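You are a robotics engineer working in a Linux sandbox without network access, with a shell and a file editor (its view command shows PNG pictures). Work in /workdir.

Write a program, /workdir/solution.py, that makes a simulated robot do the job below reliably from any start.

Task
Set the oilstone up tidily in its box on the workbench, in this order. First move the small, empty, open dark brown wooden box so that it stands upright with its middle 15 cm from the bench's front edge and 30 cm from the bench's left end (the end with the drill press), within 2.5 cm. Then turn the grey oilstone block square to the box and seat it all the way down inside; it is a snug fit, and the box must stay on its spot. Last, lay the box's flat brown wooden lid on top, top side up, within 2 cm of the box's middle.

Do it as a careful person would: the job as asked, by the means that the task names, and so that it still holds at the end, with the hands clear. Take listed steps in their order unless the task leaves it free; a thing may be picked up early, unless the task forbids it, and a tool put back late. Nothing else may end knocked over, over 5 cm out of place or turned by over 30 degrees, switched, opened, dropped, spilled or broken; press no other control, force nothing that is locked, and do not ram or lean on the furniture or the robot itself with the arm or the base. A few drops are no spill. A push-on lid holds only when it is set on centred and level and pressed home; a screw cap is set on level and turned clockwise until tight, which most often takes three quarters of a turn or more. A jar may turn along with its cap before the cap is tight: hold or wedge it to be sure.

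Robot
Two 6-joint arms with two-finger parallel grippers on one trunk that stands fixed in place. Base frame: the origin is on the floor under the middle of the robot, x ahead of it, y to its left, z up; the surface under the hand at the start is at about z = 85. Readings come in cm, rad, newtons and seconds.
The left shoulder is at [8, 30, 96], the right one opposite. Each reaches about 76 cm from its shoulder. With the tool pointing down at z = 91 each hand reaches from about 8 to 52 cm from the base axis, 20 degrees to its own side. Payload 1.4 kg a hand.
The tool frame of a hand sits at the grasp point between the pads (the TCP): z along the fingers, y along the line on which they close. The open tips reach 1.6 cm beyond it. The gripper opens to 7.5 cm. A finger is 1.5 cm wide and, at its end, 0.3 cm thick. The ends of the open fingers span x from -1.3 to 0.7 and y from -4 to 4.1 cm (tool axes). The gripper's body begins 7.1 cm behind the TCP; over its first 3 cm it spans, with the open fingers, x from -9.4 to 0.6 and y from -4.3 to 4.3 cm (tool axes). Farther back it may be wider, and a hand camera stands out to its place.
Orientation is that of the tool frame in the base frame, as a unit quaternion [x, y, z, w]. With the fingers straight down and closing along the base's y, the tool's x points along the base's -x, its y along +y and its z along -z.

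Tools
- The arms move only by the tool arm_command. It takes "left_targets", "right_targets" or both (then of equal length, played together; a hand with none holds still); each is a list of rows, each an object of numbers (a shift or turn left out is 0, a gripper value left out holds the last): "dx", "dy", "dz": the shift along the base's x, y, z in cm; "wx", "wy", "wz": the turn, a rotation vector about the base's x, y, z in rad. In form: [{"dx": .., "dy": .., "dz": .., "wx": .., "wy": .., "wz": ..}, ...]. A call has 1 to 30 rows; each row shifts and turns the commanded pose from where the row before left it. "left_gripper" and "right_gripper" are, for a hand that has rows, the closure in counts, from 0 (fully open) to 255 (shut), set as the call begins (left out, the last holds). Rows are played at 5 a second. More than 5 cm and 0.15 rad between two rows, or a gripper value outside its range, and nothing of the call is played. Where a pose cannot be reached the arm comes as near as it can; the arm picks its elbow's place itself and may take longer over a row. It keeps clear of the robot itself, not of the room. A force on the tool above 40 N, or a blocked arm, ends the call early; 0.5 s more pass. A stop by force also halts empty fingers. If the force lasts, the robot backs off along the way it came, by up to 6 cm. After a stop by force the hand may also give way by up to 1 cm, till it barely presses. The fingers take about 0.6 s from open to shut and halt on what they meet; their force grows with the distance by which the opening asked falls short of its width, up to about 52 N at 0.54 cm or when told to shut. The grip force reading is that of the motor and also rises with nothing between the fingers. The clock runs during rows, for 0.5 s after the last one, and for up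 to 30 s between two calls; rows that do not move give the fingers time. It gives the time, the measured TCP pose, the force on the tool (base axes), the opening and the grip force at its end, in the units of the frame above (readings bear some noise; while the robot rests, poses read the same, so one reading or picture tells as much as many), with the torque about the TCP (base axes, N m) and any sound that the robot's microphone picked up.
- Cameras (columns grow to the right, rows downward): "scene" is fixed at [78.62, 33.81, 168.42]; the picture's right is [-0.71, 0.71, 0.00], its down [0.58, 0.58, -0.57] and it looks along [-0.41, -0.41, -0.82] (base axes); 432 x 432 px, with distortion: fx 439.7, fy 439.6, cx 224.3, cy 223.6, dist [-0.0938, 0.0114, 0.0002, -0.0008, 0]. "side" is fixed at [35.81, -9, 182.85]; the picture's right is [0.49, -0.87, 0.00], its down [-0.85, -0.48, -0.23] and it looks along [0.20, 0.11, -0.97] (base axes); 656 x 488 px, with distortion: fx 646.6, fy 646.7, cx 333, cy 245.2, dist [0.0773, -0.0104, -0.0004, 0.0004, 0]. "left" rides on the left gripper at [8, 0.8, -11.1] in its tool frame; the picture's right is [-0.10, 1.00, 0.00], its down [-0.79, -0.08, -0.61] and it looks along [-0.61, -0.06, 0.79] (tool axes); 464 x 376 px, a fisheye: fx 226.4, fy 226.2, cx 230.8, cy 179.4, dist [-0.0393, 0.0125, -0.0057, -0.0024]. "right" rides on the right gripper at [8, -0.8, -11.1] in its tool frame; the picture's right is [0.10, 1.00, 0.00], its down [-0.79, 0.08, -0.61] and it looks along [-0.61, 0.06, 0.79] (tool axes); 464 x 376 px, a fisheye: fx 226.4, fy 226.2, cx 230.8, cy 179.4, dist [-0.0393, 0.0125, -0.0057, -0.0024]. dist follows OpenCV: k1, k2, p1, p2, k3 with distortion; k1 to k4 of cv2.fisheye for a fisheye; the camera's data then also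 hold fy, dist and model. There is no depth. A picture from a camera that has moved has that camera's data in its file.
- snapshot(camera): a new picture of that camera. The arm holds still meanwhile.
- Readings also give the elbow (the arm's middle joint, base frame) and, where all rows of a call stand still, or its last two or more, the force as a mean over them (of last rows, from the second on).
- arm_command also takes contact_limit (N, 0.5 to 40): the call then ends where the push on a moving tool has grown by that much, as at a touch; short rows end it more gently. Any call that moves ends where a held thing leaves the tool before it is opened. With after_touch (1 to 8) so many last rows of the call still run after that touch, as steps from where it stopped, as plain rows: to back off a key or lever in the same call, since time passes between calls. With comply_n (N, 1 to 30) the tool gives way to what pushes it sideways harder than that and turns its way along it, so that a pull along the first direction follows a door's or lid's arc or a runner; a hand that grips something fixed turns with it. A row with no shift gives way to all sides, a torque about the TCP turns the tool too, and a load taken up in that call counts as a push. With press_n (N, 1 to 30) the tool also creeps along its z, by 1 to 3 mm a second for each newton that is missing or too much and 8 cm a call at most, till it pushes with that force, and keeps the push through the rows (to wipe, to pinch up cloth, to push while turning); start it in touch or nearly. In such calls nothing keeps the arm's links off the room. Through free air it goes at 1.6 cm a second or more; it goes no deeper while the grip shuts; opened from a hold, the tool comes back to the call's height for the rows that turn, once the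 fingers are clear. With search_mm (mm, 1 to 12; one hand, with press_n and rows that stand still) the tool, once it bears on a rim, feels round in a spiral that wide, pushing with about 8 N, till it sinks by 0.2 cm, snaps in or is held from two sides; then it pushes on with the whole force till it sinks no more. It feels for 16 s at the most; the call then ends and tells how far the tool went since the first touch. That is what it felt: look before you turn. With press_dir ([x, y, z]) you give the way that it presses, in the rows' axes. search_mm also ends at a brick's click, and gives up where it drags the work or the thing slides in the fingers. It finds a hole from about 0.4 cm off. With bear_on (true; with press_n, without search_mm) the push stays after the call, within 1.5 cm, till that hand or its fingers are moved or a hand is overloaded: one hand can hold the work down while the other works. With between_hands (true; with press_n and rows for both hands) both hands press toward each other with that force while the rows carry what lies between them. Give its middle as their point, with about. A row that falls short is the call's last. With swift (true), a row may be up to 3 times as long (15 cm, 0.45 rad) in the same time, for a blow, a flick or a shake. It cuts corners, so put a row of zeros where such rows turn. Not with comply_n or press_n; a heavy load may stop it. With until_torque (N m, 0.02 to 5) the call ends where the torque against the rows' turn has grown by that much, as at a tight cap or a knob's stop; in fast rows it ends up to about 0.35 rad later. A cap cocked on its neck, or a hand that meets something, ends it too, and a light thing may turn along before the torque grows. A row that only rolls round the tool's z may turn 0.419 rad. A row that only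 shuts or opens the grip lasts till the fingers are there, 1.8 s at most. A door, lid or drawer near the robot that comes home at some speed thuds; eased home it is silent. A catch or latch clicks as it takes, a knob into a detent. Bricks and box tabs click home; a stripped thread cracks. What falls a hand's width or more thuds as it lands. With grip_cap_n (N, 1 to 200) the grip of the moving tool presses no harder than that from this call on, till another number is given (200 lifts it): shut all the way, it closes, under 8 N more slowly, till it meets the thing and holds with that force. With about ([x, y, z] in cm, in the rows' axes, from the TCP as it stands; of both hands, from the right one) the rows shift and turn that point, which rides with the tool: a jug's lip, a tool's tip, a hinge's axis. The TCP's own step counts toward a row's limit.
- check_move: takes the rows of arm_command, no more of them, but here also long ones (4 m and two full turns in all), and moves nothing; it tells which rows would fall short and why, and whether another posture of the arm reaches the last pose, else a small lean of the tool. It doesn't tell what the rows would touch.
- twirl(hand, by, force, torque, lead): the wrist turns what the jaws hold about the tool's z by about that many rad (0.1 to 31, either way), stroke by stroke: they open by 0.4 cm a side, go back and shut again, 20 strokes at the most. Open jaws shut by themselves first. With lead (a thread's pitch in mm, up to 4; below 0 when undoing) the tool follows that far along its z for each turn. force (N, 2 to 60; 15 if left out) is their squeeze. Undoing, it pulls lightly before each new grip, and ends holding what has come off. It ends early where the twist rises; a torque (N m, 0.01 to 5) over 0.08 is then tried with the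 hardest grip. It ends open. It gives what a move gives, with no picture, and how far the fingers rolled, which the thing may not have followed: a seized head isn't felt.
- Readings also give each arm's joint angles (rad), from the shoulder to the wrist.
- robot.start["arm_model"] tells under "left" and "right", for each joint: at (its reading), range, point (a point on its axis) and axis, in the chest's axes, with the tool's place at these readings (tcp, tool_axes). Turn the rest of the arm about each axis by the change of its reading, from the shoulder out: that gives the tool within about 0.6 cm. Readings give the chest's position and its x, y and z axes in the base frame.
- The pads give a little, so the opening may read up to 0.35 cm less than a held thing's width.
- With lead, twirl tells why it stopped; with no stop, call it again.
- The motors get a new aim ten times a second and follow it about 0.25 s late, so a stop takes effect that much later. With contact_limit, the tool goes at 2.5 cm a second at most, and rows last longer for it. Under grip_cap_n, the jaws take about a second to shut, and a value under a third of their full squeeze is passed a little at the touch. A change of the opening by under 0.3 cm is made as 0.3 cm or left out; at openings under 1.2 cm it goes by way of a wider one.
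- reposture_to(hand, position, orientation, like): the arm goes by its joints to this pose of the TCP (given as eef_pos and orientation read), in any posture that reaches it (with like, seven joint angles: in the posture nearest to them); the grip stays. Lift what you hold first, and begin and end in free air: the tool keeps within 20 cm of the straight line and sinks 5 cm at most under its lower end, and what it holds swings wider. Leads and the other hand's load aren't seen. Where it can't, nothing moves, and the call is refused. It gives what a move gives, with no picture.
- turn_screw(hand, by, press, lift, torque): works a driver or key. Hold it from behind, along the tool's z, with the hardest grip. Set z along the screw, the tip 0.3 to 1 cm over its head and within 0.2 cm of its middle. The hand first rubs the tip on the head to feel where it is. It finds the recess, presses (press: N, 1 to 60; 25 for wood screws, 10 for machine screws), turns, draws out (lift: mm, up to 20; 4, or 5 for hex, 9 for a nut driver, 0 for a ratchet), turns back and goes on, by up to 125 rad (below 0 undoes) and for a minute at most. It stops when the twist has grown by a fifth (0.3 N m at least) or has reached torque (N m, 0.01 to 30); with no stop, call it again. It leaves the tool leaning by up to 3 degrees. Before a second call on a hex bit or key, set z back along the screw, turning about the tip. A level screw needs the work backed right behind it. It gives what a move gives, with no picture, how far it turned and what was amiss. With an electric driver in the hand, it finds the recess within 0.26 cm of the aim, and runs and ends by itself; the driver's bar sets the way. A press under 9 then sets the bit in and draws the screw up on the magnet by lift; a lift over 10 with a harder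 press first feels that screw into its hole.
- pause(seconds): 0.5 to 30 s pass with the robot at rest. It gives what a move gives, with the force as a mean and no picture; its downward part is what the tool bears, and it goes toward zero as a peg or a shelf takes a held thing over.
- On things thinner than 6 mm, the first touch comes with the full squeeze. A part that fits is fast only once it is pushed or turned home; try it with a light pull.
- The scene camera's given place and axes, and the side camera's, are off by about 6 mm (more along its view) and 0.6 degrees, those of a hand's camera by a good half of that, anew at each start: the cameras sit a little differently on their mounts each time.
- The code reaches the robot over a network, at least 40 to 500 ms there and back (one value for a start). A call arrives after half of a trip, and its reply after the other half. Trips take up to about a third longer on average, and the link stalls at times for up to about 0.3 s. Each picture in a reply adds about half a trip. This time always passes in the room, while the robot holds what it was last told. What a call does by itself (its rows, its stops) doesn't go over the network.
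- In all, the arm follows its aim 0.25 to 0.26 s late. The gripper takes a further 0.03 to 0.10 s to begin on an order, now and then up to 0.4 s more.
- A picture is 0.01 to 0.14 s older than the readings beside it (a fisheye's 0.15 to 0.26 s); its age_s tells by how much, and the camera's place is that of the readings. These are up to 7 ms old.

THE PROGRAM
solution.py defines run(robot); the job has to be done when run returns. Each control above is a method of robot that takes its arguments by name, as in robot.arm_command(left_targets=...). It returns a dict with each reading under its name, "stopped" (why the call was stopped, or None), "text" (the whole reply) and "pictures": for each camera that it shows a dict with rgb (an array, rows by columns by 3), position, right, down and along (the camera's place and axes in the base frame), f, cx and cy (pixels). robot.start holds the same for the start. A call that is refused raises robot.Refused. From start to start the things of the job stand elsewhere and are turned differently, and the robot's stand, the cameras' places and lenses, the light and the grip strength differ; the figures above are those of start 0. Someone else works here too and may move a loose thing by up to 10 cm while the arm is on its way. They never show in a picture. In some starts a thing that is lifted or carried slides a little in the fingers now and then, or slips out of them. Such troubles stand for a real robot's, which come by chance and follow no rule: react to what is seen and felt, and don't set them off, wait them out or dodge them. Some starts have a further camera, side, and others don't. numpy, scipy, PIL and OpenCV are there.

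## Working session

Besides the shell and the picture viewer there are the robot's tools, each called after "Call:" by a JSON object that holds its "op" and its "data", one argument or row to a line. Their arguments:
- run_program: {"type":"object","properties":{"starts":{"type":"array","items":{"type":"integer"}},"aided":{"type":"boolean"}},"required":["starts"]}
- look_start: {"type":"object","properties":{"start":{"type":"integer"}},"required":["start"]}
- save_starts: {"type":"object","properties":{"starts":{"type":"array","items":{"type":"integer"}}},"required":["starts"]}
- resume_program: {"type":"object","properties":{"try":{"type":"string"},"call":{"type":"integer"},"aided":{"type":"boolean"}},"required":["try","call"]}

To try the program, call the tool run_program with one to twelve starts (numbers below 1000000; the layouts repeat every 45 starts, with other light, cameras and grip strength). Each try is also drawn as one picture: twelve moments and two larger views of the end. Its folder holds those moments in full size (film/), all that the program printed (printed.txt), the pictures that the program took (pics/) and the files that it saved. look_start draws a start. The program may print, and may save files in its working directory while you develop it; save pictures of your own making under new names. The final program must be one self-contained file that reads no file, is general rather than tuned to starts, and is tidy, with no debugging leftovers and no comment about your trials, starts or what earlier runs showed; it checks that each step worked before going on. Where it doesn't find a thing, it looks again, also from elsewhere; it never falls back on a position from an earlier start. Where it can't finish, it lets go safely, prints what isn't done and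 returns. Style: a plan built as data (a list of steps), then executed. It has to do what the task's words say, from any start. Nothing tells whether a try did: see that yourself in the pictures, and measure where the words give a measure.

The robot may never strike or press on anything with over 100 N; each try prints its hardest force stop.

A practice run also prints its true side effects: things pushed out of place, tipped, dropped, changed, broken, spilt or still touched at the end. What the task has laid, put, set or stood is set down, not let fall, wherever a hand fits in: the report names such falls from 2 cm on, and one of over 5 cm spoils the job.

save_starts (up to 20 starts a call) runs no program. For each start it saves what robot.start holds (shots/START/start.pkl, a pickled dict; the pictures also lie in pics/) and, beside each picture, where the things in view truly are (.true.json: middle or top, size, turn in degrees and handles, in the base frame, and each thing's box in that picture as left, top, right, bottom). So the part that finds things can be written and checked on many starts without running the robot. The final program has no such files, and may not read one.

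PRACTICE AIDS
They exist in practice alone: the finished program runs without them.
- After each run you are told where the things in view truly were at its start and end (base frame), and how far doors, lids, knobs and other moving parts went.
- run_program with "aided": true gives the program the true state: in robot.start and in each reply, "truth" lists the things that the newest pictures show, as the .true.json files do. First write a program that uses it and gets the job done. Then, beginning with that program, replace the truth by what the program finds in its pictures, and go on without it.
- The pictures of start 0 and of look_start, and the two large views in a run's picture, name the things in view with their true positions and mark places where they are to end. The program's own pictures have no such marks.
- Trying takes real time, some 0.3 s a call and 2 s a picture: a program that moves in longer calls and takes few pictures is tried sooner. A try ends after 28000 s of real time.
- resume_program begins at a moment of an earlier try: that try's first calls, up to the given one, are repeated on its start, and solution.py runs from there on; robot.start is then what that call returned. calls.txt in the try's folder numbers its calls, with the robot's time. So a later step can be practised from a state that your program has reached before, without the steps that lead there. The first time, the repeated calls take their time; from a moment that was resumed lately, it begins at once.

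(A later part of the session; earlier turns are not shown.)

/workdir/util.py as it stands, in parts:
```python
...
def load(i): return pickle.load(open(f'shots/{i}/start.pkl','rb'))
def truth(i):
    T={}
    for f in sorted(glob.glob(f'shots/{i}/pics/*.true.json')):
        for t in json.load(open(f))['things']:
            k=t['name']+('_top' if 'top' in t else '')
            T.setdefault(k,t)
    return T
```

```bash
cd /workdir && cat src/c_fit.py src/d_map.py
```

```text
# ---------------------------------------------------------------- fitting wire models

Solid = namedtuple("Solid", "normals offsets")
Trace = namedtuple("Trace", "index pixels normals expected")
Fit = namedtuple("Fit", "pose score seen spread")


def block(low, high):
    return Solid(np.vstack([np.eye(3), -np.eye(3)]), np.r_[high, -np.asarray(low)])


def hidden(points, eye, covers):
    """Which points lie, for the eye, behind any of the covers, which are pairs of a pose and a convex solid."""
    result = np.zeros(points.shape[:-1], bool)
    for pose, solid in covers:
        normals = solid.normals @ pose.R.T
        room = solid.offsets - (points - pose.p) @ normals.T
        rate = (eye - points) @ normals.T
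        cut = room / np.where(np.abs(rate) < 1e-9, 1e-9, rate)
        enter = np.where(rate < -1e-9, cut, 0).max(-1)
        leave = np.where(rate < -1e-9, 1, cut).min(-1)
        result |= np.maximum(enter, 0) < np.minimum(leave, 1)
    return result


class Wire:
    """A thing's edges in short pieces.

    An edge is given by its two ends, the normals of its two faces and its sort: "outer", "inner" or "hollow".
    """

    def __init__(self, edges, solids):
        self.solids = solids
        points, faces, sorts = [], [], []
        for start, end, first, second, sort in edges:
            count = max(1, round(distance(start, end) / 1.3))
            steps = np.linspace(0.06, 0.94, 5 * count).reshape(count, 5, 1)
            points += list(start + steps * (np.asarray(end) - start))
            faces += [(first, second)] * count
            sorts += [sort] * count
        self.points, self.faces, self.sorts = np.array(points), np.array(faces, float), np.array(sorts)

    def trace(self, view, pose, with_covers=True):
        """The pieces in sight: their pixels, their normals in the picture and the change of colour due across them."""
        points, faces = pose.apply(self.points), self.faces @ pose.R.T
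        middles, eye = points[:, 2], view.pose.p
        rays = (eye - middles) / np.linalg.norm(eye - middles, axis=1, keepdims=True)
        facing = np.einsum("nfi,ni->nf", faces, rays)
        pixels, inside = view.project(points)
        covers = [(pose, solid) for solid in self.solids]
        lifted = points[:, ::2] + 0.02 * faces.sum(1)[:, None]
        shown = inside.all(1) & ~hidden(lifted, eye, covers).any(1) & (facing > 0).any(1)
        if with_covers:
            shown &= ~hidden(lifted, eye, view.covers).any(1)
        along = pixels[:, -1] - pixels[:, 0]
        length = np.linalg.norm(along, axis=1, keepdims=True) + 1e-9
        normals = along[:, ::-1] * (1, -1) / length
        outward = np.sign(((view.project(middles + 0.05 * faces.sum(1))[0] - pixels[:, 2]) * normals).sum(1))
        inward = np.where(self.sorts == "hollow", 0.05, -0.05)[:, None] * faces[:, 1]
        first_side = np.sign(((view.project(middles + inward)[0] - pixels[:, 2]) * normals).sum(1))
        crease = (facing > 0).all(1)
        expected = np.where(crease[:, None], np.outer(first_side * (faces[:, 0, 2] > 0.8), (1, 0, 0)),
                            np.outer(outward * (self.sorts == "outer"), (1, 1, 0)))
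        index = np.flatnonzero(shown & (length[:, 0] > 1.5))
        return Trace(index, pixels[index], normals[index], expected[index])


def part_shape(kind, base=0.0):
    """The edges and solids of a part whose underside lies at height base."""
    bevel = 0.0 if kind == "stone" else 0.03
    a, b = SIZE[kind][0] / 2 - bevel, SIZE[kind][1] / 2 - bevel
    foot, top, wall = base + bevel, base + SIZE[kind][2] - bevel, WALL - 2 * bevel

    def ring(inset, z, face, sort):
        sign = 1 if sort == "outer" else -1
        for side in (1, -1):
            x, y = side * (a - inset), side * (b - inset)
            yield (x, -y, z), (x, y, z), face, (sign * side, 0, 0), sort
            yield (-x, y, z), (x, y, z), face, (0, sign * side, 0), sort

    edges = [*ring(0, top, UP, "outer"), *ring(0, foot, -UP, "outer")]
    edges += [((i * a, j * b, foot), (i * a, j * b, top), (i, 0, 0), (0, j, 0), "outer")
              for i, j in product((1, -1), repeat=2)]
    if kind != "box":
        return edges, [block((-a, -b, foot), (a, b, top))]
    edges += [*ring(wall, top, UP, "inner"), *ring(wall, WALL, UP, "hollow")]
    return edges, [block((-a, -b, foot), (a, b, WALL)),
                   block((-a, -b, foot), (wall - a, b, top)), block((a - wall, -b, foot), (a, b, top)),
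                   block((-a, -b, foot), (a, wall - b, top)), block((-a, b - wall, foot), (a, b, top))]


def filled_box_shape():
    """The box with the stone seated in it."""
    (box_edges, box_solids), (stone_edges, stone_solids) = part_shape("box"), part_shape("stone", WALL)
    edges = [edge for edge in box_edges if edge[4] == "outer"]
    edges += [(*edge[:4], "inner") for edge in stone_edges[:4]]
    return edges, box_solids + stone_solids


def open_fingers_wire(opening):
    """The outlines of the two fingers as a hand's camera sees them, in the tool frame."""
    edges = []
    for side in (1, -1):
        face = side * opening / 2
        back = [(0.7, face + side * thick, z) for thick, z in FINGER_BACK]
        far = [(x, face, z) for x, z in FINGER_FAR_EDGE]
        edges += [(a, b, (1, 0, 0), (0, side, 0), "outer") for a, b in zip(back, back[1:])]
        edges += [(a, b, (0, -side, 0), (-0.8, 0, 0.6), "outer") for a, b in zip(far, far[1:])]
        edges.append(((0.7, face - side * 0.05, 1.31), (0.7, face + side * 0.15, 1.31), (1, 0, 0), UP, "outer"))
    return Wire(edges, [])


def gripper_solids(opening):
    """Generous hulls of the two fingers and of the gripper's body, in the tool frame."""
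    fingers = [Solid(np.array([(0, -side, 0), (1, 0, 0), (0, 0, 1), (0, 0, -1), (-1, 0, 0.65), (0, side, 0.32)]),
                     np.array([0.05 - opening / 2, 0.85, 1.75, 8.0, 2.0, opening / 2 + 0.75])) for side in (1, -1)]
    return fingers + [block((-9.4, -6, -20), (0.6, 6, -6.3))]


WIRES = {kind: Wire(*part_shape(kind)) for kind in ("box", "stone", "lid")}
WIRES["filled"] = Wire(*filled_box_shape())


def spread_of(place, height, lean, yaw):
    """The covariance of a pose: of its shift, then of its turn."""
    return np.diag(np.square([place, place, height, lean, lean, yaw]))


def swing_about(pose, pivot, angle):
    """The covariance that a pose gets from an unknown turn about a point."""
    lever = np.vstack([np.cross(np.eye(3), pose.p - pivot).T, np.eye(3)])
    return angle ** 2 * lever @ lever.T


def edge_profiles(view, trace, offsets, blur):
    """For each piece, how much of an edge there is at these distances across it."""
    at = trace.pixels[:, None] + offsets[:, None, None] * trace.normals[:, None, None]
    slope = sum(sample(part, at).mean(2) * trace.normals[:, None, axis, None]
                for axis, part in enumerate(view.gradients(blur)))
    wrong_way = (slope * trace.expected[:, None]).sum(-1) < 0
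    return np.linalg.norm(slope, axis=-1) * np.where(wrong_way, 0.4, 1.0)


def refine(view, wire, prior, spread, start=None, shift=None, widths=(3.0, 2.0, 1.3, 0.9, 0.7, 0.7)):
    """Pull a wire onto the picture's edges. With shift, it is first carried that many pixels across the picture."""
    pose, stiffness = start or prior, np.linalg.inv(spread)
    information, score = stiffness, 0.0
    for width in ([None] if shift is not None else []) + list(widths):
        trace = wire.trace(view, pose)
        if len(trace.index) < 5:
            return Fit(pose, 0.0, 0, spread)
        local = wire.points[trace.index, 2]
        if width is None:
            peaks, worth = (trace.normals @ shift)[:, None], np.ones((len(local), 1))
        else:
            offsets = np.arange(-2.5 * width - 1, 2.5 * width + 1.01, 0.5)
            profile = edge_profiles(view, trace, offsets, 1.2 if width > 1.5 else 0.7)
            before, here, after = profile[:, :-2], profile[:, 1:-1], profile[:, 2:]
            peaks = offsets[1:-1] + 0.25 * (before - after) / np.minimum(before - 2 * here + after, -1e-9)
            worth = np.where((here >= before) & (here > after), saturated(here), 0)
            peaks = np.where(worth > 0, peaks, 0)
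        for _ in range(3):
            points = pose.apply(local)
            pixels = view.project(points)[0]
            rate = np.stack([((view.project(points + step)[0] - pixels) * trace.normals).sum(1)
                             for step in 0.01 * np.eye(3)], 1) / 0.01
            jacobian = np.hstack([rate, np.cross(points - pose.p, rate)])
            misses = peaks - ((pixels - trace.pixels[:, 2]) * trace.normals).sum(1)[:, None]
            match = worth if width is None else worth * np.exp(-0.5 * (misses / width) ** 2)
            weight = match * match / (match.sum(1, keepdims=True) + 0.02) / (0.5 * (width or 1.0)) ** 2
            strayed = np.r_[pose.p - prior.p, rotvec(pose.R @ prior.R.T)]
            information = stiffness + jacobian.T @ (weight.sum(1)[:, None] * jacobian)
            step = np.linalg.solve(information, jacobian.T @ (weight * misses).sum(1) - stiffness @ strayed)
            pose = pose.moved(step[:3], step[3:])
            score = match.max(1).sum() / (len(local) + 2)
    return Fit(pose, float(score), len(local), np.linalg.inv(information))


def search(view, wire, guesses, reach, keep=4):
    """Slide each guess, a pose with its covariance, over the picture by up to reach cm, and refine the best ones."""
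    middle = guesses[0][0].p
    scale = view.focal[0] / distance(middle, view.pose.p)
    stride = 2 if scale > 8 else 1
    span = stride * int(np.ceil(reach * scale / stride))
    contrast = [np.pad(layer, span + 1) for layer in view.edge_maps(1.2 if stride == 1 else 1.6)]
    found = []
    for pose, spread in guesses:
        trace = wire.trace(view, pose, with_covers=False)
        total = np.zeros((2 * span // stride + 1,) * 2, np.float32)
        bins = np.round(np.arctan2(trace.normals[:, 1], trace.normals[:, 0]) * 8 / np.pi).astype(int) % 8
        for k, piece in zip(bins, np.round(trace.pixels[:, 1::2]).astype(int) + 1):
            for u, v in piece:
                total += contrast[k][v:v + 2 * span + 1:stride, u:u + 2 * span + 1:stride]
        row, column = np.unravel_index(total.argmax(), total.shape)
        found.append((total.max() / (len(bins) + 2), pose, spread, np.array([column, row]) * stride - span))
    found.sort(key=lambda item: -item[0])
    fits = [refine(view, wire, pose, spread, shift=shift, widths=(2.0, 1.3, 0.9, 0.7, 0.7)[2 - stride:])
            for _, pose, spread, shift in found[:keep]]
    return max(fits, key=lambda fit: fit.score)


def best_way_round(view, wire, fit, spread):
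    """A part is nearly square: try it a quarter turn round as well. Gives the better fit and its lead."""
    turned = fit.pose @ Pose(R=rotation(UP * np.pi / 2))
    other = refine(view, wire, turned, spread)
    return (fit, fit.score - other.score) if fit.score >= other.score else (other, other.score - fit.score)


# ---------------------------------------------------------------- the bench from afar

CELL = 0.25
GRID_X, GRID_Y = np.arange(20, 85, CELL), np.arange(-60, 62, CELL)


def tints(rgb):
    """Brightness, warmth (red over blue) and redness (red over green), as logarithms."""
    r, g, b = np.moveaxis(np.log(rgb + 4), -1, 0)
    return np.stack([g, r - b, r - g], -1)


class Overhead:
    """A view laid flat on the bench's plane."""

    def __init__(self, view):
        self.view = view
        x, y = np.meshgrid(GRID_X, GRID_Y, indexing="ij")
        points = np.stack([x, y, np.full_like(x, BENCH_Z)], -1)
        rgb, self.inside = view.colours(points)
        self.inside &= ~hidden(points, view.pose.p, view.covers)
        self.tints = tints(cv2.GaussianBlur(rgb, (0, 0), 0.8))
        lit = self.tints[self.inside & (self.tints[..., 0] > np.log(30))]
        self.wood = np.median(lit[lit[:, 1] >= np.percentile(lit[:, 1], 70)], 0) if len(lit) else np.zeros(3)
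        self.paleness = np.clip((self.wood[1] - self.tints[..., 1]) / 0.35, -0.3, 1.2)

    def edge(self, origin, outward, length):
        """How far from origin, going outward, the bench's top ends; looked for over that length to either side.

        Gives the distance and how clear the edge is, or None.
        """
        steps, sideways = np.arange(0, 50, CELL), np.arange(-length, length, 2 * CELL)
        xy = origin + steps[:, None, None] * outward + sideways[:, None] * outward[::-1] * (1, -1)
        cells = ((xy - (GRID_X[0], GRID_Y[0])) / CELL)[..., ::-1]
        layers = np.dstack([self.tints[..., 0] + 1.5 * self.tints[..., 1], self.paleness, self.inside])
        level, pale, inside = np.moveaxis(sample(np.float32(layers), cells), -1, 0)
        wooden, inside = pale < 0.6, inside > 0.99
        seen = inside[:-6] & inside[6:]
        drop = np.where(seen & wooden[:-6], level[1:-5] - level[5:-1], 0)
        count = np.maximum(seen.sum(1), 1)
        support, clearness = (drop > 0.15).sum(1) / count, np.clip(drop, 0, 0.8).sum(1) / count
        wood_beyond = np.array([(wooden & inside)[k + 20:k + 50].sum() / (inside[k + 20:k + 50].sum() + 30)
                                for k in range(len(drop))])
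        good = (support > 0.55) & (count >= 8) & (wood_beyond < 0.5)
        peaks = np.flatnonzero(good & (clearness == ndimage.maximum_filter1d(clearness, 5)))
        if not len(peaks):
            return None
        near = slice(max(peaks[0] - 2, 0), peaks[0] + 3)
        return np.average(steps[3:-3][near], weights=clearness[near] ** 2), clearness[peaks[0]]

    def front_edge(self):
        """A point on the bench's front edge and the direction into the bench, or None."""
        origin, found = np.array([65.0, 0.0]), []
        for angle in np.arange(-10, 10.1, 0.5) * DEG:
            inward = np.array([np.cos(angle), np.sin(angle)])
            edge = self.edge(origin, -inward, 25)
            if edge:
                found.append((edge[1], origin - edge[0] * inward, inward))
        best = max((clearness for clearness, _, _ in found), default=None)
        clear = [line for clearness, *line in found if clearness > 0.95 * best]
        return np.mean(clear, 0) if clear else None

    def corner(self, point, inward):
        """Where the front edge, given by a point and the direction into the bench, meets the left end, or None."""
        leftward = inward[::-1] * (-1, 1)
        edge = self.edge(point + 12 * inward + 10 * leftward, leftward, 11)
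        return None if edge is None else point + (10 + edge[0]) * leftward

    def blobs(self, count):
        """The places where a patch of about a part's size stands out from the wood around it."""
        darkness = np.clip((self.wood[0] - self.tints[..., 0]) / 0.7, 0, 1)
        odd = np.where(self.inside, np.maximum(self.paleness, 0.6 * self.paleness + 0.6 * darkness), 0.5)
        inner, near, wide = (cv2.blur(odd, (n, n)) for n in (15, 35, 51))
        stands_out = inner - (wide * 51 ** 2 - near * 35 ** 2) / (51 ** 2 - 35 ** 2)
        peaks = np.argwhere((stands_out == ndimage.maximum_filter(stands_out, 13)) & (stands_out > 0.2) & self.inside)
        peaks = sorted(peaks, key=lambda cell: -stands_out[tuple(cell)])
        return [(GRID_X[i], GRID_Y[j]) for i, j in peaks[:count]]

    def has_colour_of(self, kind, pose):
        patch = [(x, y, SIZE[kind][2]) for x, y in product(np.linspace(-1.6, 1.6, 5), repeat=2)]
        bright, warmth, redness = np.median(tints(self.view.colours(pose.apply(patch))[0]), 0) - self.wood
        self.last = (bright, warmth, redness)
        if kind in ("stone", "filled"):
            return -1.0 < bright < 0.4 and warmth < -0.25 and redness < -0.11
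        return -1.3 < bright < (0.4 if kind == "lid" else 0.0) and warmth < -0.15 and -0.2 < redness < 0.08

    def candidates(self, kinds, spread):
        """All fits of these kinds of part to the blobs, as pairs of kind and fit, the best first."""
        fits, eye = [], self.view.pose.p
        for (x, y), kind in product(self.blobs(12), kinds):
            xy = np.array([x, y]) + (eye[:2] - (x, y)) * SIZE[kind][2] / 2 / (eye[2] - BENCH_Z)
            if self.has_colour_of(kind, Pose.flat(*xy, 0)):
                guesses = [(Pose.flat(*xy, yaw), spread) for yaw in np.arange(0, 180, 7.5) * DEG]
                fit = search(self.view, WIRES[kind], guesses, 2.2, keep=2)
                fit = best_way_round(self.view, WIRES[kind], fit, spread)[0]
                if self.has_colour_of(kind, fit.pose):
                    fits.append((kind, fit))
        return sorted(fits, key=lambda item: -item[1].score)
```

```bash
cd /workdir && cat util.py kin.py dbg.py t4.py t5.py t7.py solution.py
```

```text
import pickle, json, glob, numpy as np, cv2
def load(i): return pickle.load(open(f'shots/{i}/start.pkl','rb'))
def truth(i):
    T={}
    for f in sorted(glob.glob(f'shots/{i}/pics/*.true.json')):
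        for t in json.load(open(f))['things']:
            k=t['name']+('_top' if 'top' in t else '')
            T.setdefault(k,t)
    return T
import numpy as np
from scipy.spatial.transform import Rotation as Rot
IDX=[0,1,3,4,5,6]
class Kin:
    def __init__(s,m,chest=(0,0,96.)):
        s.at=np.array(m['at'])[IDX]; s.rng=np.array(m['range'])[IDX]
        s.pt=np.array(m['point'])[IDX]+chest; s.ax=np.array(m['axis'])[IDX]; s.ax/=np.linalg.norm(s.ax,axis=1)[:,None]
        s.p0=np.array(m['tcp'])+chest; s.R0=Rot.from_matrix(np.array(m['tool_axes']).T).as_matrix()
    def fk(s,q,jac=False):
        R=np.eye(3); t=np.zeros(3); A=[];P=[]
        for a,p,d in zip(s.ax,s.pt,q-s.at):
            A.append(R@a); P.append(R@p+t)
            K=np.array([[0,-a[2],a[1]],[a[2],0,-a[0]],[-a[1],a[0],0]])
            r=np.eye(3)+np.sin(d)*K+(1-np.cos(d))*K@K
            t=t+R@(p-r@p); R=R@r
        p=R@s.p0+t
        if jac:
            A=np.array(A);P=np.array(P)
            return p,R@s.R0,np.vstack([np.cross(A,p-P).T,A.T])
        return p,R@s.R0
    def ik(s,p,R,q=None,n=60):
        q=s.at.copy() if q is None else q.copy()
        W=np.array([1,1,1,20,20,20.])
        for _ in range(n):
            pp,RR,J=s.fk(q,True)
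            e=np.r_[p-pp,Rot.from_matrix(R@RR.T).as_rotvec()]*W
            if np.linalg.norm(e)<0.01: break
            J=J*W[:,None]
            dq=np.linalg.solve(J.T@J+0.5*np.eye(6),J.T@e)
            dq*=min(1,0.3/np.abs(dq).max())
            q=np.clip(q+dq,s.rng[:,0],s.rng[:,1])
        return q,np.linalg.norm(e)
def toolR(head,tilt):
    c,s=np.cos(tilt),np.sin(tilt)
    R=np.array([[-c,0,s],[0,1,0],[-s,0,-c]])
    return Rot.from_rotvec([0,0,head]).as_matrix()@R
import cv2, numpy as np
def overlay(v,items,centre=None,size=(170,130),zoom=3,text=''):
    im=v.rgb[:,:,::-1]; im=(255*(im/255)**.65).astype(np.uint8)
    trs=[(w.trace(v,p),c) for w,p,c in items]
    if centre is None: centre=v.project(items[0][1].p+[0,0,1.3])[0]
    x0,y0=int(centre[0]-size[0]/2),int(centre[1]-size[1]/2)
    M=np.array([[zoom,0,(-x0+.5)*zoom-.5],[0,zoom,(-y0+.5)*zoom-.5]],float)
    im=cv2.warpAffine(im,M,(size[0]*zoom,size[1]*zoom),flags=cv2.INTER_CUBIC)
    for tr,c in trs:
        for p in tr.pixels[:,::2].reshape(-1,2):
            q=M@np.r_[p,1]; cv2.circle(im,(int(round(q[0])),int(round(q[1]))),1 if zoom>2 else 0,c,-1)
    cv2.putText(im,text,(3,14),0,.45,(0,255,255),1)
    return im
def sheet(ims,name,cols=3):
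    ims=list(ims)+[np.zeros_like(ims[0])]*(-len(ims)%cols)
    cv2.imwrite(name,np.vstack([np.hstack(ims[r:r+cols]) for r in range(0,len(ims),cols)]))
from util import *
import sys,time
exec(''.join(open(f).read() for f in sorted(glob.glob('src/[a-d]_*.py'))))
np.set_printoptions(precision=2,suppress=True,linewidth=200)
ZO=[1.4,0.3,-0.8,-2.0,-3.3,-4.6]; ZF=[0.8,-0.4,-1.7,-3.0]
P=np.array([0.2,0.35,0.55,1.0,1.6,2.15, -1.3,-2.2,-3.0,-3.8, 1.5])
def fw(P,half=3.755):
    E=[]
    for s in (1,-1):
        o=[(0.7,s*(half+t),z) for t,z in zip(P[:6],ZO)]; f=[(x,s*half,z) for x,z in zip(P[6:10],ZF)]
        E+=[(a,b,(1,0,0),(0,s,0),'outer') for a,b in zip(o,o[1:])]
        E+=[(a,b,(0,-s,0),(-.8,0,.6),'outer') for a,b in zip(f,f[1:])]
        E+=[((0.7,s*(half-.05),P[10]),(0.7,s*(half+.15),P[10]),(1,0,0),(0,0,1),'outer')]
    return Wire(E,[])
V=[]
for i in range(30):
    s=load(i)
    for h in HANDS: V.append((View(s['pictures'][h]),Pose(s[h+'_eef_pos'],Rotation.from_quat(s[h+'_orientation']).as_matrix())))
for it in range(6):
    W=fw(P); A=[];b=[];D=[];S=[];ims=[]
    for v,t in V:
        sp=spread_of(.4,.4,.01*DEG,.01*DEG)+swing_about(t,v.pose.p,.35*DEG)
        f=search(v,W,[(t.moved(d*(v.pose.p-t.p)/13.7),sp) for d in np.arange(-1.2,1.3,.3)],1.0)
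        d=(t.inverse()@f.pose).p; S.append(f.score)
        tr=W.trace(v,f.pose)
        im=v.rgb[:,:,::-1]; im=cv2.resize((255*(im/255)**.6).astype(np.uint8),None,fx=2,fy=2)
        for p in tr.pixels.reshape(-1,2): cv2.circle(im,(int(p[0]*2+1),int(p[1]*2+1)),0,(0,255,0),1)
        ims.append(im[260:540,170:770])
        if f.score<.4: continue
        D.append(d)
        offs=np.arange(-2.5,2.51,.25); pr=edge_profiles(v,tr,offs,.7); m=offs[pr.argmax(1)]; w=saturated(pr.max(1))
        J=np.array([((v.project(f.pose.apply(fw(P+.01*e).points[tr.index,2]))[0]-tr.pixels[:,2])*tr.normals).sum(1)/.01 for e in np.eye(11)]).T
        A.append(J*w[:,None]); b.append(m*w)
    dP=np.linalg.lstsq(np.vstack(A),np.concatenate(b),rcond=None)[0]; P=P+dP
    print(it,P,np.mean(D,0),np.std(D,0),len(D),np.percentile(S,[0,10,50,90]))
cv2.imwrite('v/a.png',np.vstack([np.hstack(ims[r*3:r*3+3]) for r in range(4)]))
from util import *; from dbg import *
import sys,time
exec(''.join(open(f).read() for f in sorted(glob.glob('src/[a-d]_*.py'))))
np.set_printoptions(precision=2,suppress=True,linewidth=200)
L=pickle.load(open('runs/003_start0/log.pkl','rb')); T=truth(0); ims=[]
for tag,r in L:
    if 'left_eef_pos' in r: tcp=np.array(r['left_eef_pos'])
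    if 'left' in r['pictures']:
        v=View(r['pictures']['left']); kind='box' if tag[0]=='h' else 'stone'; t=T['oilstone box' if kind=='box' else 'oilstone']
        p0=Pose.flat(t['centre'][0]+1,t['centre'][1]-1,t['yaw']*DEG)
        t0=time.time(); ray=(p0.p-v.pose.p)/distance(p0.p,v.pose.p)
        G=[]
        for dy,dr in product(np.arange(-8,9,4)*DEG,np.arange(-3,3.1,1)):
            p=p0.moved(ray*dr,UP*dy); G.append((p,spread_of(2,1.5,.01*DEG,8*DEG)+swing_about(p,tcp,4*DEG)))
        f=search(v,WIRES[kind],G,4.5); f,lead=best_way_round(v,WIRES[kind],f,G[0][1])
        print(tag,round(time.time()-t0,2),f.pose.p-Pose.flat(*t['centre'][:2],0).p,rotvec(f.pose.R@p0.R.T)/DEG,round(f.score,2),round(lead,2),np.sqrt(np.diag(f.spread))*[1,1,1,57,57,57])
        ims.append(overlay(v,[(WIRES[kind],f.pose,(0,255,0))],zoom=4,size=(140,110),text=tag))
sheet(ims,'v/a.png')
from util import *
import sys,time
exec(''.join(open(f).read() for f in sorted(glob.glob('src/[a-d]_*.py'))))
np.set_printoptions(precision=1,suppress=True,linewidth=200)
def job(i):
    s=load(i); T=truth(i); line=f'{i:2d}'; b=T['workbench left end_top']['top']; g=np.array([b[0]+2,b[1]-8])
    for cam in ('scene','side'):
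        t=time.time(); P=Overhead(View(s['pictures'][cam])); fe=P.front_edge()
        c=P.corner(*fe) if fe is not None else None
        tb=np.array(T['oilstone box']['centre'][:2]); p0=Pose.flat(*tb,T['oilstone box']['yaw']*DEG); sp=spread_of(2,.15,.5*DEG,10*DEG)
        f=search(P.view,WIRES['box'],[(p0,sp)],2.5)
        if c is None: line+=f' | {cam} front {fe is not None} no corner'.ljust(50); continue
        gg=c+15*fe[1]-30*fe[1][::-1]*(-1,1)
        line+=f' | {cam} abs {gg-g} rel {gg-g-(f.pose.xy-tb)} ang {np.degrees(fe[1][1]):.1f}'.ljust(50)
    return line
if __name__=='__main__':
    import multiprocessing as mp
    cv2.setNumThreads(1)
    with mp.Pool(2) as p:
        for l in p.imap(job,range(30)): print(l)
import numpy as np
from scipy.spatial.transform import Rotation as Rot
IDX=[0,1,3,4,5,6]
class Kin:
    def __init__(s,m,chest=(0,0,96.)):
        s.at=np.array(m['at'])[IDX]; s.rng=np.array(m['range'])[IDX]
        s.pt=np.array(m['point'])[IDX]+chest; s.ax=np.array(m['axis'])[IDX]; s.ax/=np.linalg.norm(s.ax,axis=1)[:,None]
        s.p0=np.array(m['tcp'])+chest; s.R0=Rot.from_matrix(np.array(m['tool_axes']).T).as_matrix()
    def fk(s,q,jac=False):
        R=np.eye(3); t=np.zeros(3); A=[];P=[]
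        for a,p,d in zip(s.ax,s.pt,q-s.at):
            A.append(R@a); P.append(R@p+t)
            K=np.array([[0,-a[2],a[1]],[a[2],0,-a[0]],[-a[1],a[0],0]])
            r=np.eye(3)+np.sin(d)*K+(1-np.cos(d))*K@K
            t=t+R@(p-r@p); R=R@r
        p=R@s.p0+t
        if jac:
            A=np.array(A);P=np.array(P)
            return p,R@s.R0,np.vstack([np.cross(A,p-P).T,A.T])
        return p,R@s.R0
    def ik(s,p,R,q=None,n=60):
        q=s.at.copy() if q is None else q.copy()
        W=np.array([1,1,1,20,20,20.])
        for _ in range(n):
            pp,RR,J=s.fk(q,True)
            e=np.r_[p-pp,Rot.from_matrix(R@RR.T).as_rotvec()]*W
            if np.linalg.norm(e)<0.01: break
            J=J*W[:,None]
            dq=np.linalg.solve(J.T@J+0.5*np.eye(6),J.T@e)
            dq*=min(1,0.3/np.abs(dq).max())
            q=np.clip(q+dq,s.rng[:,0],s.rng[:,1])
        return q,np.linalg.norm(e)
def toolR(head,tilt):
    c,s=np.cos(tilt),np.sin(tilt)
    R=np.array([[-c,0,s],[0,1,0],[-s,0,-c]])
    return Rot.from_rotvec([0,0,head]).as_matrix()@R
import pickle
def run(robot):
    h='left'; k=Kin(robot.start['arm_model'][h],np.array(robot.start['chest position'])); LOG=[]
    cmd=[np.array([39.8,30.,88.5]),toolR(0,0)]
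    cmd=[np.array(robot.start[h+'_eef_pos']),Rot.from_quat(robot.start[h+'_orientation']).as_matrix()]
    def go(p,R,tag,extra=0):
        p=np.array(p,float); d=p-cmd[0]; w=Rot.from_matrix(R@cmd[1].T).as_rotvec()
        n=int(max(1,np.ceil(np.linalg.norm(d)/3),np.ceil(np.linalg.norm(w)/0.12)))
        row=dict(zip(('dx','dy','dz','wx','wy','wz'),map(float,np.r_[d,w]/n)))
        r=robot.arm_command(left_targets=[row]*n+[{'dx':0.}]*extra); cmd[:]=p,R
        LOG.append((tag,k.ik(p,R,n=300)[0],r)); return r
    go([40,30,96],toolR(0,0),'up')
    R=toolR(np.radians(-35),np.radians(35)); p=np.array([55,3,94.])
    go(p,R,'hover'); go(p,R,'zero'); go(p,R,'zero')
    q=k.ik(p,R)[0]
    for j in range(6):
        for s in [1]*4+[0]+[-1]*8+[0]+[1]*4:
            q[j]+=s*0.008
            go(*k.fk(q),f'j{j}{s:+d}')
    pickle.dump(LOG,open('log.pkl','wb'))
```

View /workdir/start0/pics/000_scene.png

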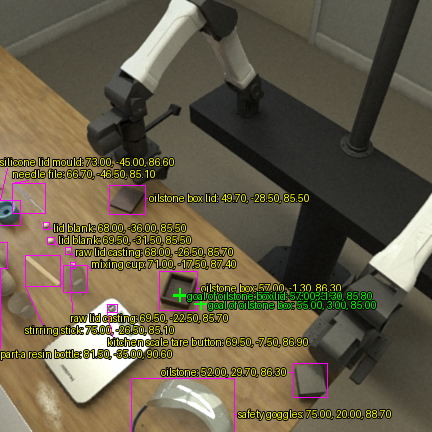

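View /workdir/start0/pics/000_side.png

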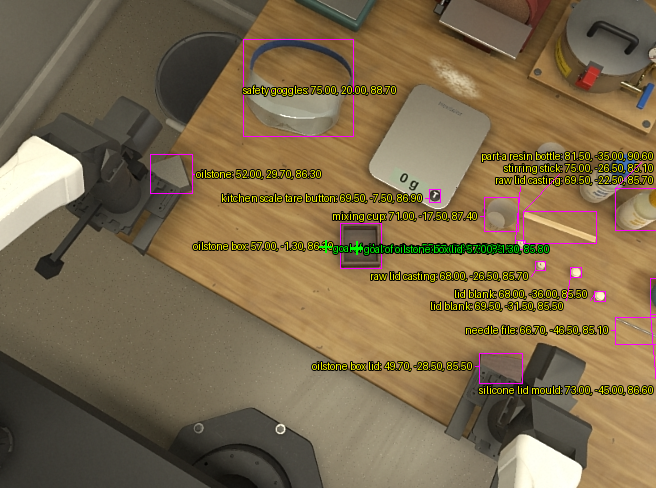

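```bash
cd /workdir && python3 -c "
from util import *
s=load(0)
print(s.keys()); print(s['arm_model']['left']); print({k:(v if k!='rgb' else v.shape) for k,v in s['pictures']['left'].items()})
for i in range(30):
    T=truth(i); b=T['workbench left end_top']['top']
    print(i,'goal',[b[0]+2,b[1]-8],*[(k[-4:],np.round(T[k]['centre'][:2]).tolist(),round(T[k]['yaw'])) for k in ('oilstone box','oilstone','oilstone box lid')])
print(json.dumps(truth(0))[:3000])
"; ls runs/003_start0 runs/003_start0/pics; tail -30 runs/003_start0/printed.txt
```

```text
dict_keys(['stopped', 'text', 'clock', 'left_eef_pos', 'left_orientation', 'left_contact_force', 'left_ft_torque', 'left_opening', 'left_gripper_force', 'left_joint angles', 'left_elbow', 'right_eef_pos', 'right_orientation', 'right_contact_force', 'right_ft_torque', 'right_opening', 'right_gripper_force', 'right_joint angles', 'right_elbow', 'chest position', 'chest axes', 'pictures', 'arm_model'])
{'at': [-0.00489, 0.46583, 0.0, 1.62525, 1.04109, 1.57272, -0.00524], 'range': [[-2.58309, 3.01942], [-1.53589, 2.05949], [0.0, 0.0], [0.03491, 3.05433], [-1.53589, 1.53589], [0.03491, 3.10669], [-2.05949, 2.05949]], 'point': [[6.0, 30.0, -4.09], [8.0, 30.01, 0.0], [8.0, 30.01, 0.0], [19.86, 30.06, 23.59], [44.1, 30.18, 16.61], [48.12, 30.2, 9.25], [44.2, 30.19, 5.68]], 'axis': [[0.0, 0.0, -1.0], [-0.0049, 1.0, 0.0], [0.0, 0.0, 0.0], [-0.0049, 1.0, 0.0], [-0.0049, 1.0, 0.0], [0.9999, 0.0049, 0.0094], [-0.0093, -0.002, 1.0]], 'slides': [False, False, False, False, False, False, False], 'tcp': [39.92, 30.22, -7.46], 'tool_axes': [[-1.0, 0.0004, -0.0093], [0.0003, 1.0, 0.002], [0.0093, 0.002, -1.0]]}
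{'position': array([31.73, 30.98, 99.55]), 'right': array([0.0959, 0.9954, 0.004 ]), 'down': array([ 0.7808, -0.0777,  0.62  ]), 'along': array([ 0.6174, -0.0563, -0.7847]), 'f': 226.4, 'cx': 230.8, 'cy': 179.4, 'fy': 226.2, 'dist': array([-0.0393,  0.0125, -0.0057, -0.0024]), 'model': 'fisheye', 'age_s': 0.185, 'rgb': (376, 464, 3)}
0 goal [55.0, 3.0] (' box', [57.0, -1.0], -60) ('tone', [52.0, 30.0], 140) (' lid', [50.0, -28.0], -69)
1 goal [60.0, 13.0] (' box', [68.0, -10.0], -47) ('tone', [49.0, 31.0], -150) (' lid', [57.0, -24.0], -58)
2 goal [55.0, 3.0] (' box', [61.0, -16.0], -118) ('tone', [52.0, 18.0], 125) (' lid', [46.0, -26.0], -100)
3 goal [60.0, 13.0] (' box', [61.0, -7.0], 51) ('tone', [49.0, 13.0], 22) (' lid', [60.0, -30.0], 111)
4 goal [60.0, 8.0] (' box', [62.0, 1.0], -60) ('tone', [59.0, 34.0], -107) (' lid', [64.0, -12.0], -104)
5 goal [55.0, 13.0] (' box', [58.0, -4.0], -83) ('tone', [59.0, 37.0], 55) (' lid', [48.0, -25.0], 60)
6 goal [55.0, 3.0] (' box', [57.0, -1.0], -60) ('tone', [49.0, 16.0], -55) (' lid', [49.0, -21.0], -48)
7 goal [55.0, 3.0] (' box', [59.0, -15.0], -50) ('tone', [54.0, 18.0], -143) (' lid', [53.0, -28.0], -69)
8 goal [60.0, 3.0] (' box', [65.0, -11.0], 31) ('tone', [51.0, 22.0], -141) (' lid', [58.0, -31.0], -161)
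9 goal [55.0, 3.0] (' box', [57.0, -6.0], -60) ('tone', [55.0, 30.0], 103) (' lid', [53.0, -16.0], 68)
10 goal [55.0, 13.0] (' box', [57.0, 8.0], -60) ('tone', [61.0, 31.0], 164) (' lid', [56.0, -11.0], 117)
11 goal [55.0, 8.0] (' box', [63.0, -6.0], -90) ('tone', [56.0, 31.0], -86) (' lid', [54.0, -23.0], 148)
12 goal [55.0, 8.0] (' box', [56.0, -5.0], -168) ('tone', [53.0, 21.0], 81) (' lid', [44.0, -29.0], -32)
13 goal [60.0, 8.0] (' box', [61.0, -6.0], -21) ('tone', [52.0, 30.0], 125) (' lid', [62.0, -16.0], 177)
14 goal [55.0, 3.0] (' box', [56.0, -12.0], -80) ('tone', [49.0, 20.0], -31) (' lid', [43.0, -12.0], -33)
15 goal [60.0, 3.0] (' box', [63.0, -22.0], -169) ('tone', [56.0, 15.0], -75) (' lid', [50.0, -38.0], -44)
16 goal [60.0, 3.0] (' box', [62.0, -12.0], -178) ('tone', [62.0, 26.0], 96) (' lid', [56.0, -25.0], 145)
17 goal [55.0, 8.0] (' box', [57.0, 3.0], -60) ('tone', [48.0, 31.0], -173) (' lid', [52.0, -7.0], 40)
18 goal [55.0, 3.0] (' box', [62.0, -18.0], 46) ('tone', [58.0, 13.0], 139) (' lid', [57.0, -39.0], -150)
19 goal [55.0, 13.0] (' box', [62.0, -6.0], 134) ('tone', [58.0, 34.0], -176) (' lid', [49.0, -11.0], 1)
20 goal [55.0, 3.0] (' box', [56.0, -14.0], 74) ('tone', [49.0, 15.0], 162) (' lid', [59.0, -36.0], 100)
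21 goal [55.0, 8.0] (' box', [59.0, -4.0], 78) ('tone', [56.0, 19.0], -14) (' lid', [50.0, -9.0], 163)
22 goal [55.0, 3.0] (' box', [57.0, -14.0], 101) ('tone', [47.0, 10.0], -2) (' lid', [49.0, -29.0], -143)
23 goal [50.0, 8.0] (' box', [53.0, -5.0], 154) ('tone', [42.0, 29.0], -106) (' lid', [53.0, -14.0], 13)
24 goal [60.0, 3.0] (' box', [62.0, -14.0], -136) ('tone', [65.0, 26.0], -153) (' lid', [66.0, -34.0], 30)
25 goal [55.0, 13.0] (' box', [59.0, -1.0], -96) ('tone', [49.0, 27.0], -152) (' lid', [53.0, -11.0], 66)
26 goal [50.0, 3.0] (' box', [52.0, -1.0], -60) ('tone', [45.0, 12.0], 107) (' lid', [54.0, -21.0], 98)
27 goal [55.0, 13.0] (' box', [57.0, 7.0], -60) ('tone', [56.0, 33.0], 128) (' lid', [56.0, -19.0], 11)
28 goal [60.0, 8.0] (' box', [62.0, 1.0], -60) ('tone', [62.0, 27.0], 76) (' lid', [54.0, -13.0], -12)
29 goal [55.0, 8.0] (' box', [62.0, -8.0], 167) ('tone', [59.0, 18.0], 177) (' lid', [55.0, -31.0], 26)
{"oilstone box": {"name": "oilstone box", "centre": [57.0, -1.3, 86.3], "size": [6.0, 6.4, 2.7], "yaw": -60.0, "tilt": 0, "foot_top_z": [85.0, 87.7], "box": [29, 238, 79, 289]}, "workbench left end_top": {"name": "workbench left end", "top": [53.0, 11.0, 85.0], "size": [38.0, 22.0], "yaw": -90.0}, "oilstone": {"name": "oilstone", "centre": [52.0, 29.7, 86.3], "size": [4.8, 5.2, 2.6], "yaw": 140.0, "tilt": 0, "foot_top_z": [85.0, 87.6], "box": [199, 225, 266, 274]}, "oilstone box_top": {"name": "oilstone box", "top": [57.0, -1.3, 85.5], "size": [5.0, 5.4], "yaw": -60.0}, "oilstone box lid": {"name": "oilstone box lid", "centre": [49.7, -28.5, 85.5], "size": [6.1, 6.5, 1.1], "yaw": -69.0, "tilt": 0, "foot_top_z": [85.0, 86.1]}, "raw lid casting": {"name": "raw lid casting", "centre": [68.0, -26.5, 85.7], "size": [1.4, 1.4, 1.4], "yaw": -90.0, "tilt":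 0, "foot_top_z": [85.0, 86.4], "box": [19, 270, 26, 278]}, "lid blank": {"name": "lid blank", "centre": [68.0, -36.0, 85.5], "size": [1.4, 1.4, 1.0], "yaw": -90.0, "tilt": 0, "foot_top_z": [85.0, 86.0], "box": [6, 263, 11, 270]}, "needle file": {"name": "needle file", "centre": [66.7, -46.5, 85.1], "size": [14.0, 0.5, 0.3], "yaw": -86.0, "tilt": 0, "foot_top_z": [85.0, 85.3], "box": [-5, 256, 2, 262]}, "mixing cup": {"name": "mixing cup", "centre": [71.0, -17.5, 87.4], "size": [4.6, 4.5, 4.8], "yaw": -90.0, "tilt": 0, "foot_top_z": [85.0, 89.8], "box": [28, 274, 59, 310]}, "safety goggles": {"name": "safety goggles", "centre": [75.0, 20.0, 88.7], "size": [16.4, 15.9, 7.6], "yaw": -75.0, "tilt": 1, "foot_top_z": [84.9, 92.6], "box": [137, 308, 186, 349]}, "stirring stick": {"name": "stirring stick", "centre": [75.0, -26.5, 85.1], "size": [11.4, 1.0, 0.2], "yaw": -82.0, "tilt": 0, "foot_top_z": [85.0, 85.2], "box": [27, 280, 49, 294]}, "silicone lid mould": {"name": "silicone lid mould", "centre": [73.0, -45.0, 86.6], "size": [5.2, 5.2, 3.2], "yaw": -90.0, "tilt": 0, "foot_top_z": [85.0, 88.2], "box": [-3, 262, 16, 287]}, "kitchen scale tare button": {"name": "kitchen scale tare button", "centre": [69.5, -7.5, 86.9], "handles": [[69.5, -7.5, 87.1]], "moves": "slides", "axis": [0.0, 0.0, -1.0], "now": -0.0, "shut_open": [0.0, 0.2], "box": [63, 293, 70, 299]}, "part-a resin bottle": {"name": "part-a resin bottle", "centre": [81.5, -35.0, 90.6], "size": [4.4, 4.4, 11.3], "yaw": -80.0, "tilt": 0, "foot_top_z": [85.0, 96.3], "box": [12, 278, 54, 332]}}
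runs/003_start0:
calls.txt
film
film.png
log.pkl
pics
printed.txt
solution.py

runs/003_start0/pics:
000_left.json
000_left.png
000_right.json
000_right.png
000_scene.json
000_scene.png
000_side.json
000_side.png
003_scene.json
003_scene.png
005_left.json
005_left.png
006_scene.json
006_scene.png
007_side.json
007_side.png
009_left.json
009_left.png
010_scene.json
010_scene.png
011_side.json
011_side.png
052_left.json
052_left.png
055_left.json
055_left.png
057_left.json
057_left.png
058_scene.json
058_scene.png
061_left.json
061_left.png
step01 19.4 None err [0.15 0.08 0.64] [-0.5 -0.8 -0.3] F [-13.8, 5.2, -2.3] 7.51 []
step0-1 20.4 None err [0.14 0.07 0.23] [-0.2 -0.3 -0.3] F [4.0, -2.0, 1.0] 7.51 []
step0-1 21.4 None err [-0.09  0.17 -0.91] [ 0.4  1.  -0.3] F [9.8, -4.1, 2.2] 7.51 []
step0-1 22.4 None err [-0.04  0.21 -0.86] [ 0.4  0.8 -0.3] F [9.4, -3.9, 1.5] 7.51 []
step0-1 23.5 None err [-0.01  0.25 -0.9 ] [ 0.3  0.8 -0.3] F [10.3, -5.2, 0.3] 7.51 []
step0-1 24.5 None err [ 0.03  0.21 -0.83] [ 0.3  0.8 -0.3] F [9.5, -3.6, 1.3] 7.51 []
step11 25.5 None err [-0.09  0.15 -0.92] [ 0.4  0.8 -0.3] F [7.9, -3.0, 1.6] 7.51 []
step11 26.5 None err [-0.18  0.14 -0.92] [ 0.4  0.9 -0.2] F [9.3, -5.1, 1.0] 7.51 []
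step11 27.6 None err [-0.14  0.08 -0.95] [ 0.4  0.9 -0.2] F [6.7, -3.3, -0.2] 7.51 []
step11 28.6 None err [-0.08 -0.03 -0.87] [ 0.4  0.9 -0.2] F [14.1, -6.3, 1.0] 7.51 []
step11 29.6 None err [-0.15 -0.07 -0.91] [ 0.4  0.9 -0.1] F [10.2, -6.0, 1.9] 7.51 []
step1-1 30.6 None err [-0.2   0.03 -0.96] [ 0.5  1.  -0.1] F [-0.5, 0.5, -1.5] 7.51 []
step1-1 31.7 None err [-0.25  0.14 -0.95] [ 0.5  1.  -0.2] F [-2.9, 1.7, -3.0] 7.51 []
step1-1 32.7 None err [-0.21  0.15 -0.77] [ 0.2  0.7 -0.3] F [-1.3, 0.8, -1.2] 7.51 []
step1-1 33.7 None err [ 0.    0.09 -0.03] [-0.1 -0.1 -0.3] F [-13.4, 6.4, -2.3] 7.51 []
step1-1 34.7 None err [0.15 0.16 0.53] [-0.3 -0.7 -0.3] F [-4.8, 3.6, -0.3] 7.51 []
step21 35.8 None err [0.17 0.14 0.54] [-0.5 -0.8 -0.3] F [-9.0, 4.7, -2.0] 7.51 []
step21 36.9 None err [0.1  0.16 0.36] [-0.4 -0.6 -0.3] F [-11.5, 5.7, -3.1] 7.51 []
step21 37.9 None err [0.15 0.13 0.61] [-0.4 -0.8 -0.5] F [-8.2, 4.1, -2.0] 7.51 []
step21 38.9 None err [0.15 0.13 0.47] [-0.4 -0.8 -0.5] F [-4.6, 3.1, -0.4] 7.51 []
step21 40.0 None err [0.15 0.14 0.49] [-0.5 -0.8 -0.3] F [-7.4, 4.2, -2.5] 7.51 []
step2-1 41.0 None err [0.17 0.13 0.65] [-0.5 -0.8 -0.3] F [-3.5, 3.1, -1.5] 7.51 []
step2-1 42.1 None err [0.02 0.17 0.04] [-0.  -0.  -0.3] F [-7.1, 4.0, -1.1] 7.51 []
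step2-1 43.2 None err [0.07 0.14 0.19] [-0.1 -0.1 -0.3] F [4.2, -1.3, 2.4] 7.51 []
step2-1 44.2 None err [-0.01  0.23 -0.37] [ 0.2  0.4 -0.4] F [-4.7, 1.5, -1.8] 7.51 []
step2-1 45.3 None err [ 0.01  0.17 -0.48] [ 0.2  0.3 -0.3] F [-2.0, 1.9, -0.1] 7.51 []
hover 48.8 None err [-0.09 -0.16 -1.01] [-0.3  1.1 -0. ] F [-2.5, -0.9, -3.6] 7.51 []
hover 50.5 None err [0.15 0.06 0.48] [ 0.2 -0.8  0.2] F [-5.2, 0.0, -0.6] 7.51 []
shut 52.9 None err [0.18 0.08 0.22] [ 0.  -0.6  0.1] F [1.1, -0.1, 2.0] 0.0 []
shut 53.9 None err [0.17 0.08 0.21] [ 0.1 -0.6  0.3] F [1.6, -0.2, 2.5] 0.0 []
```

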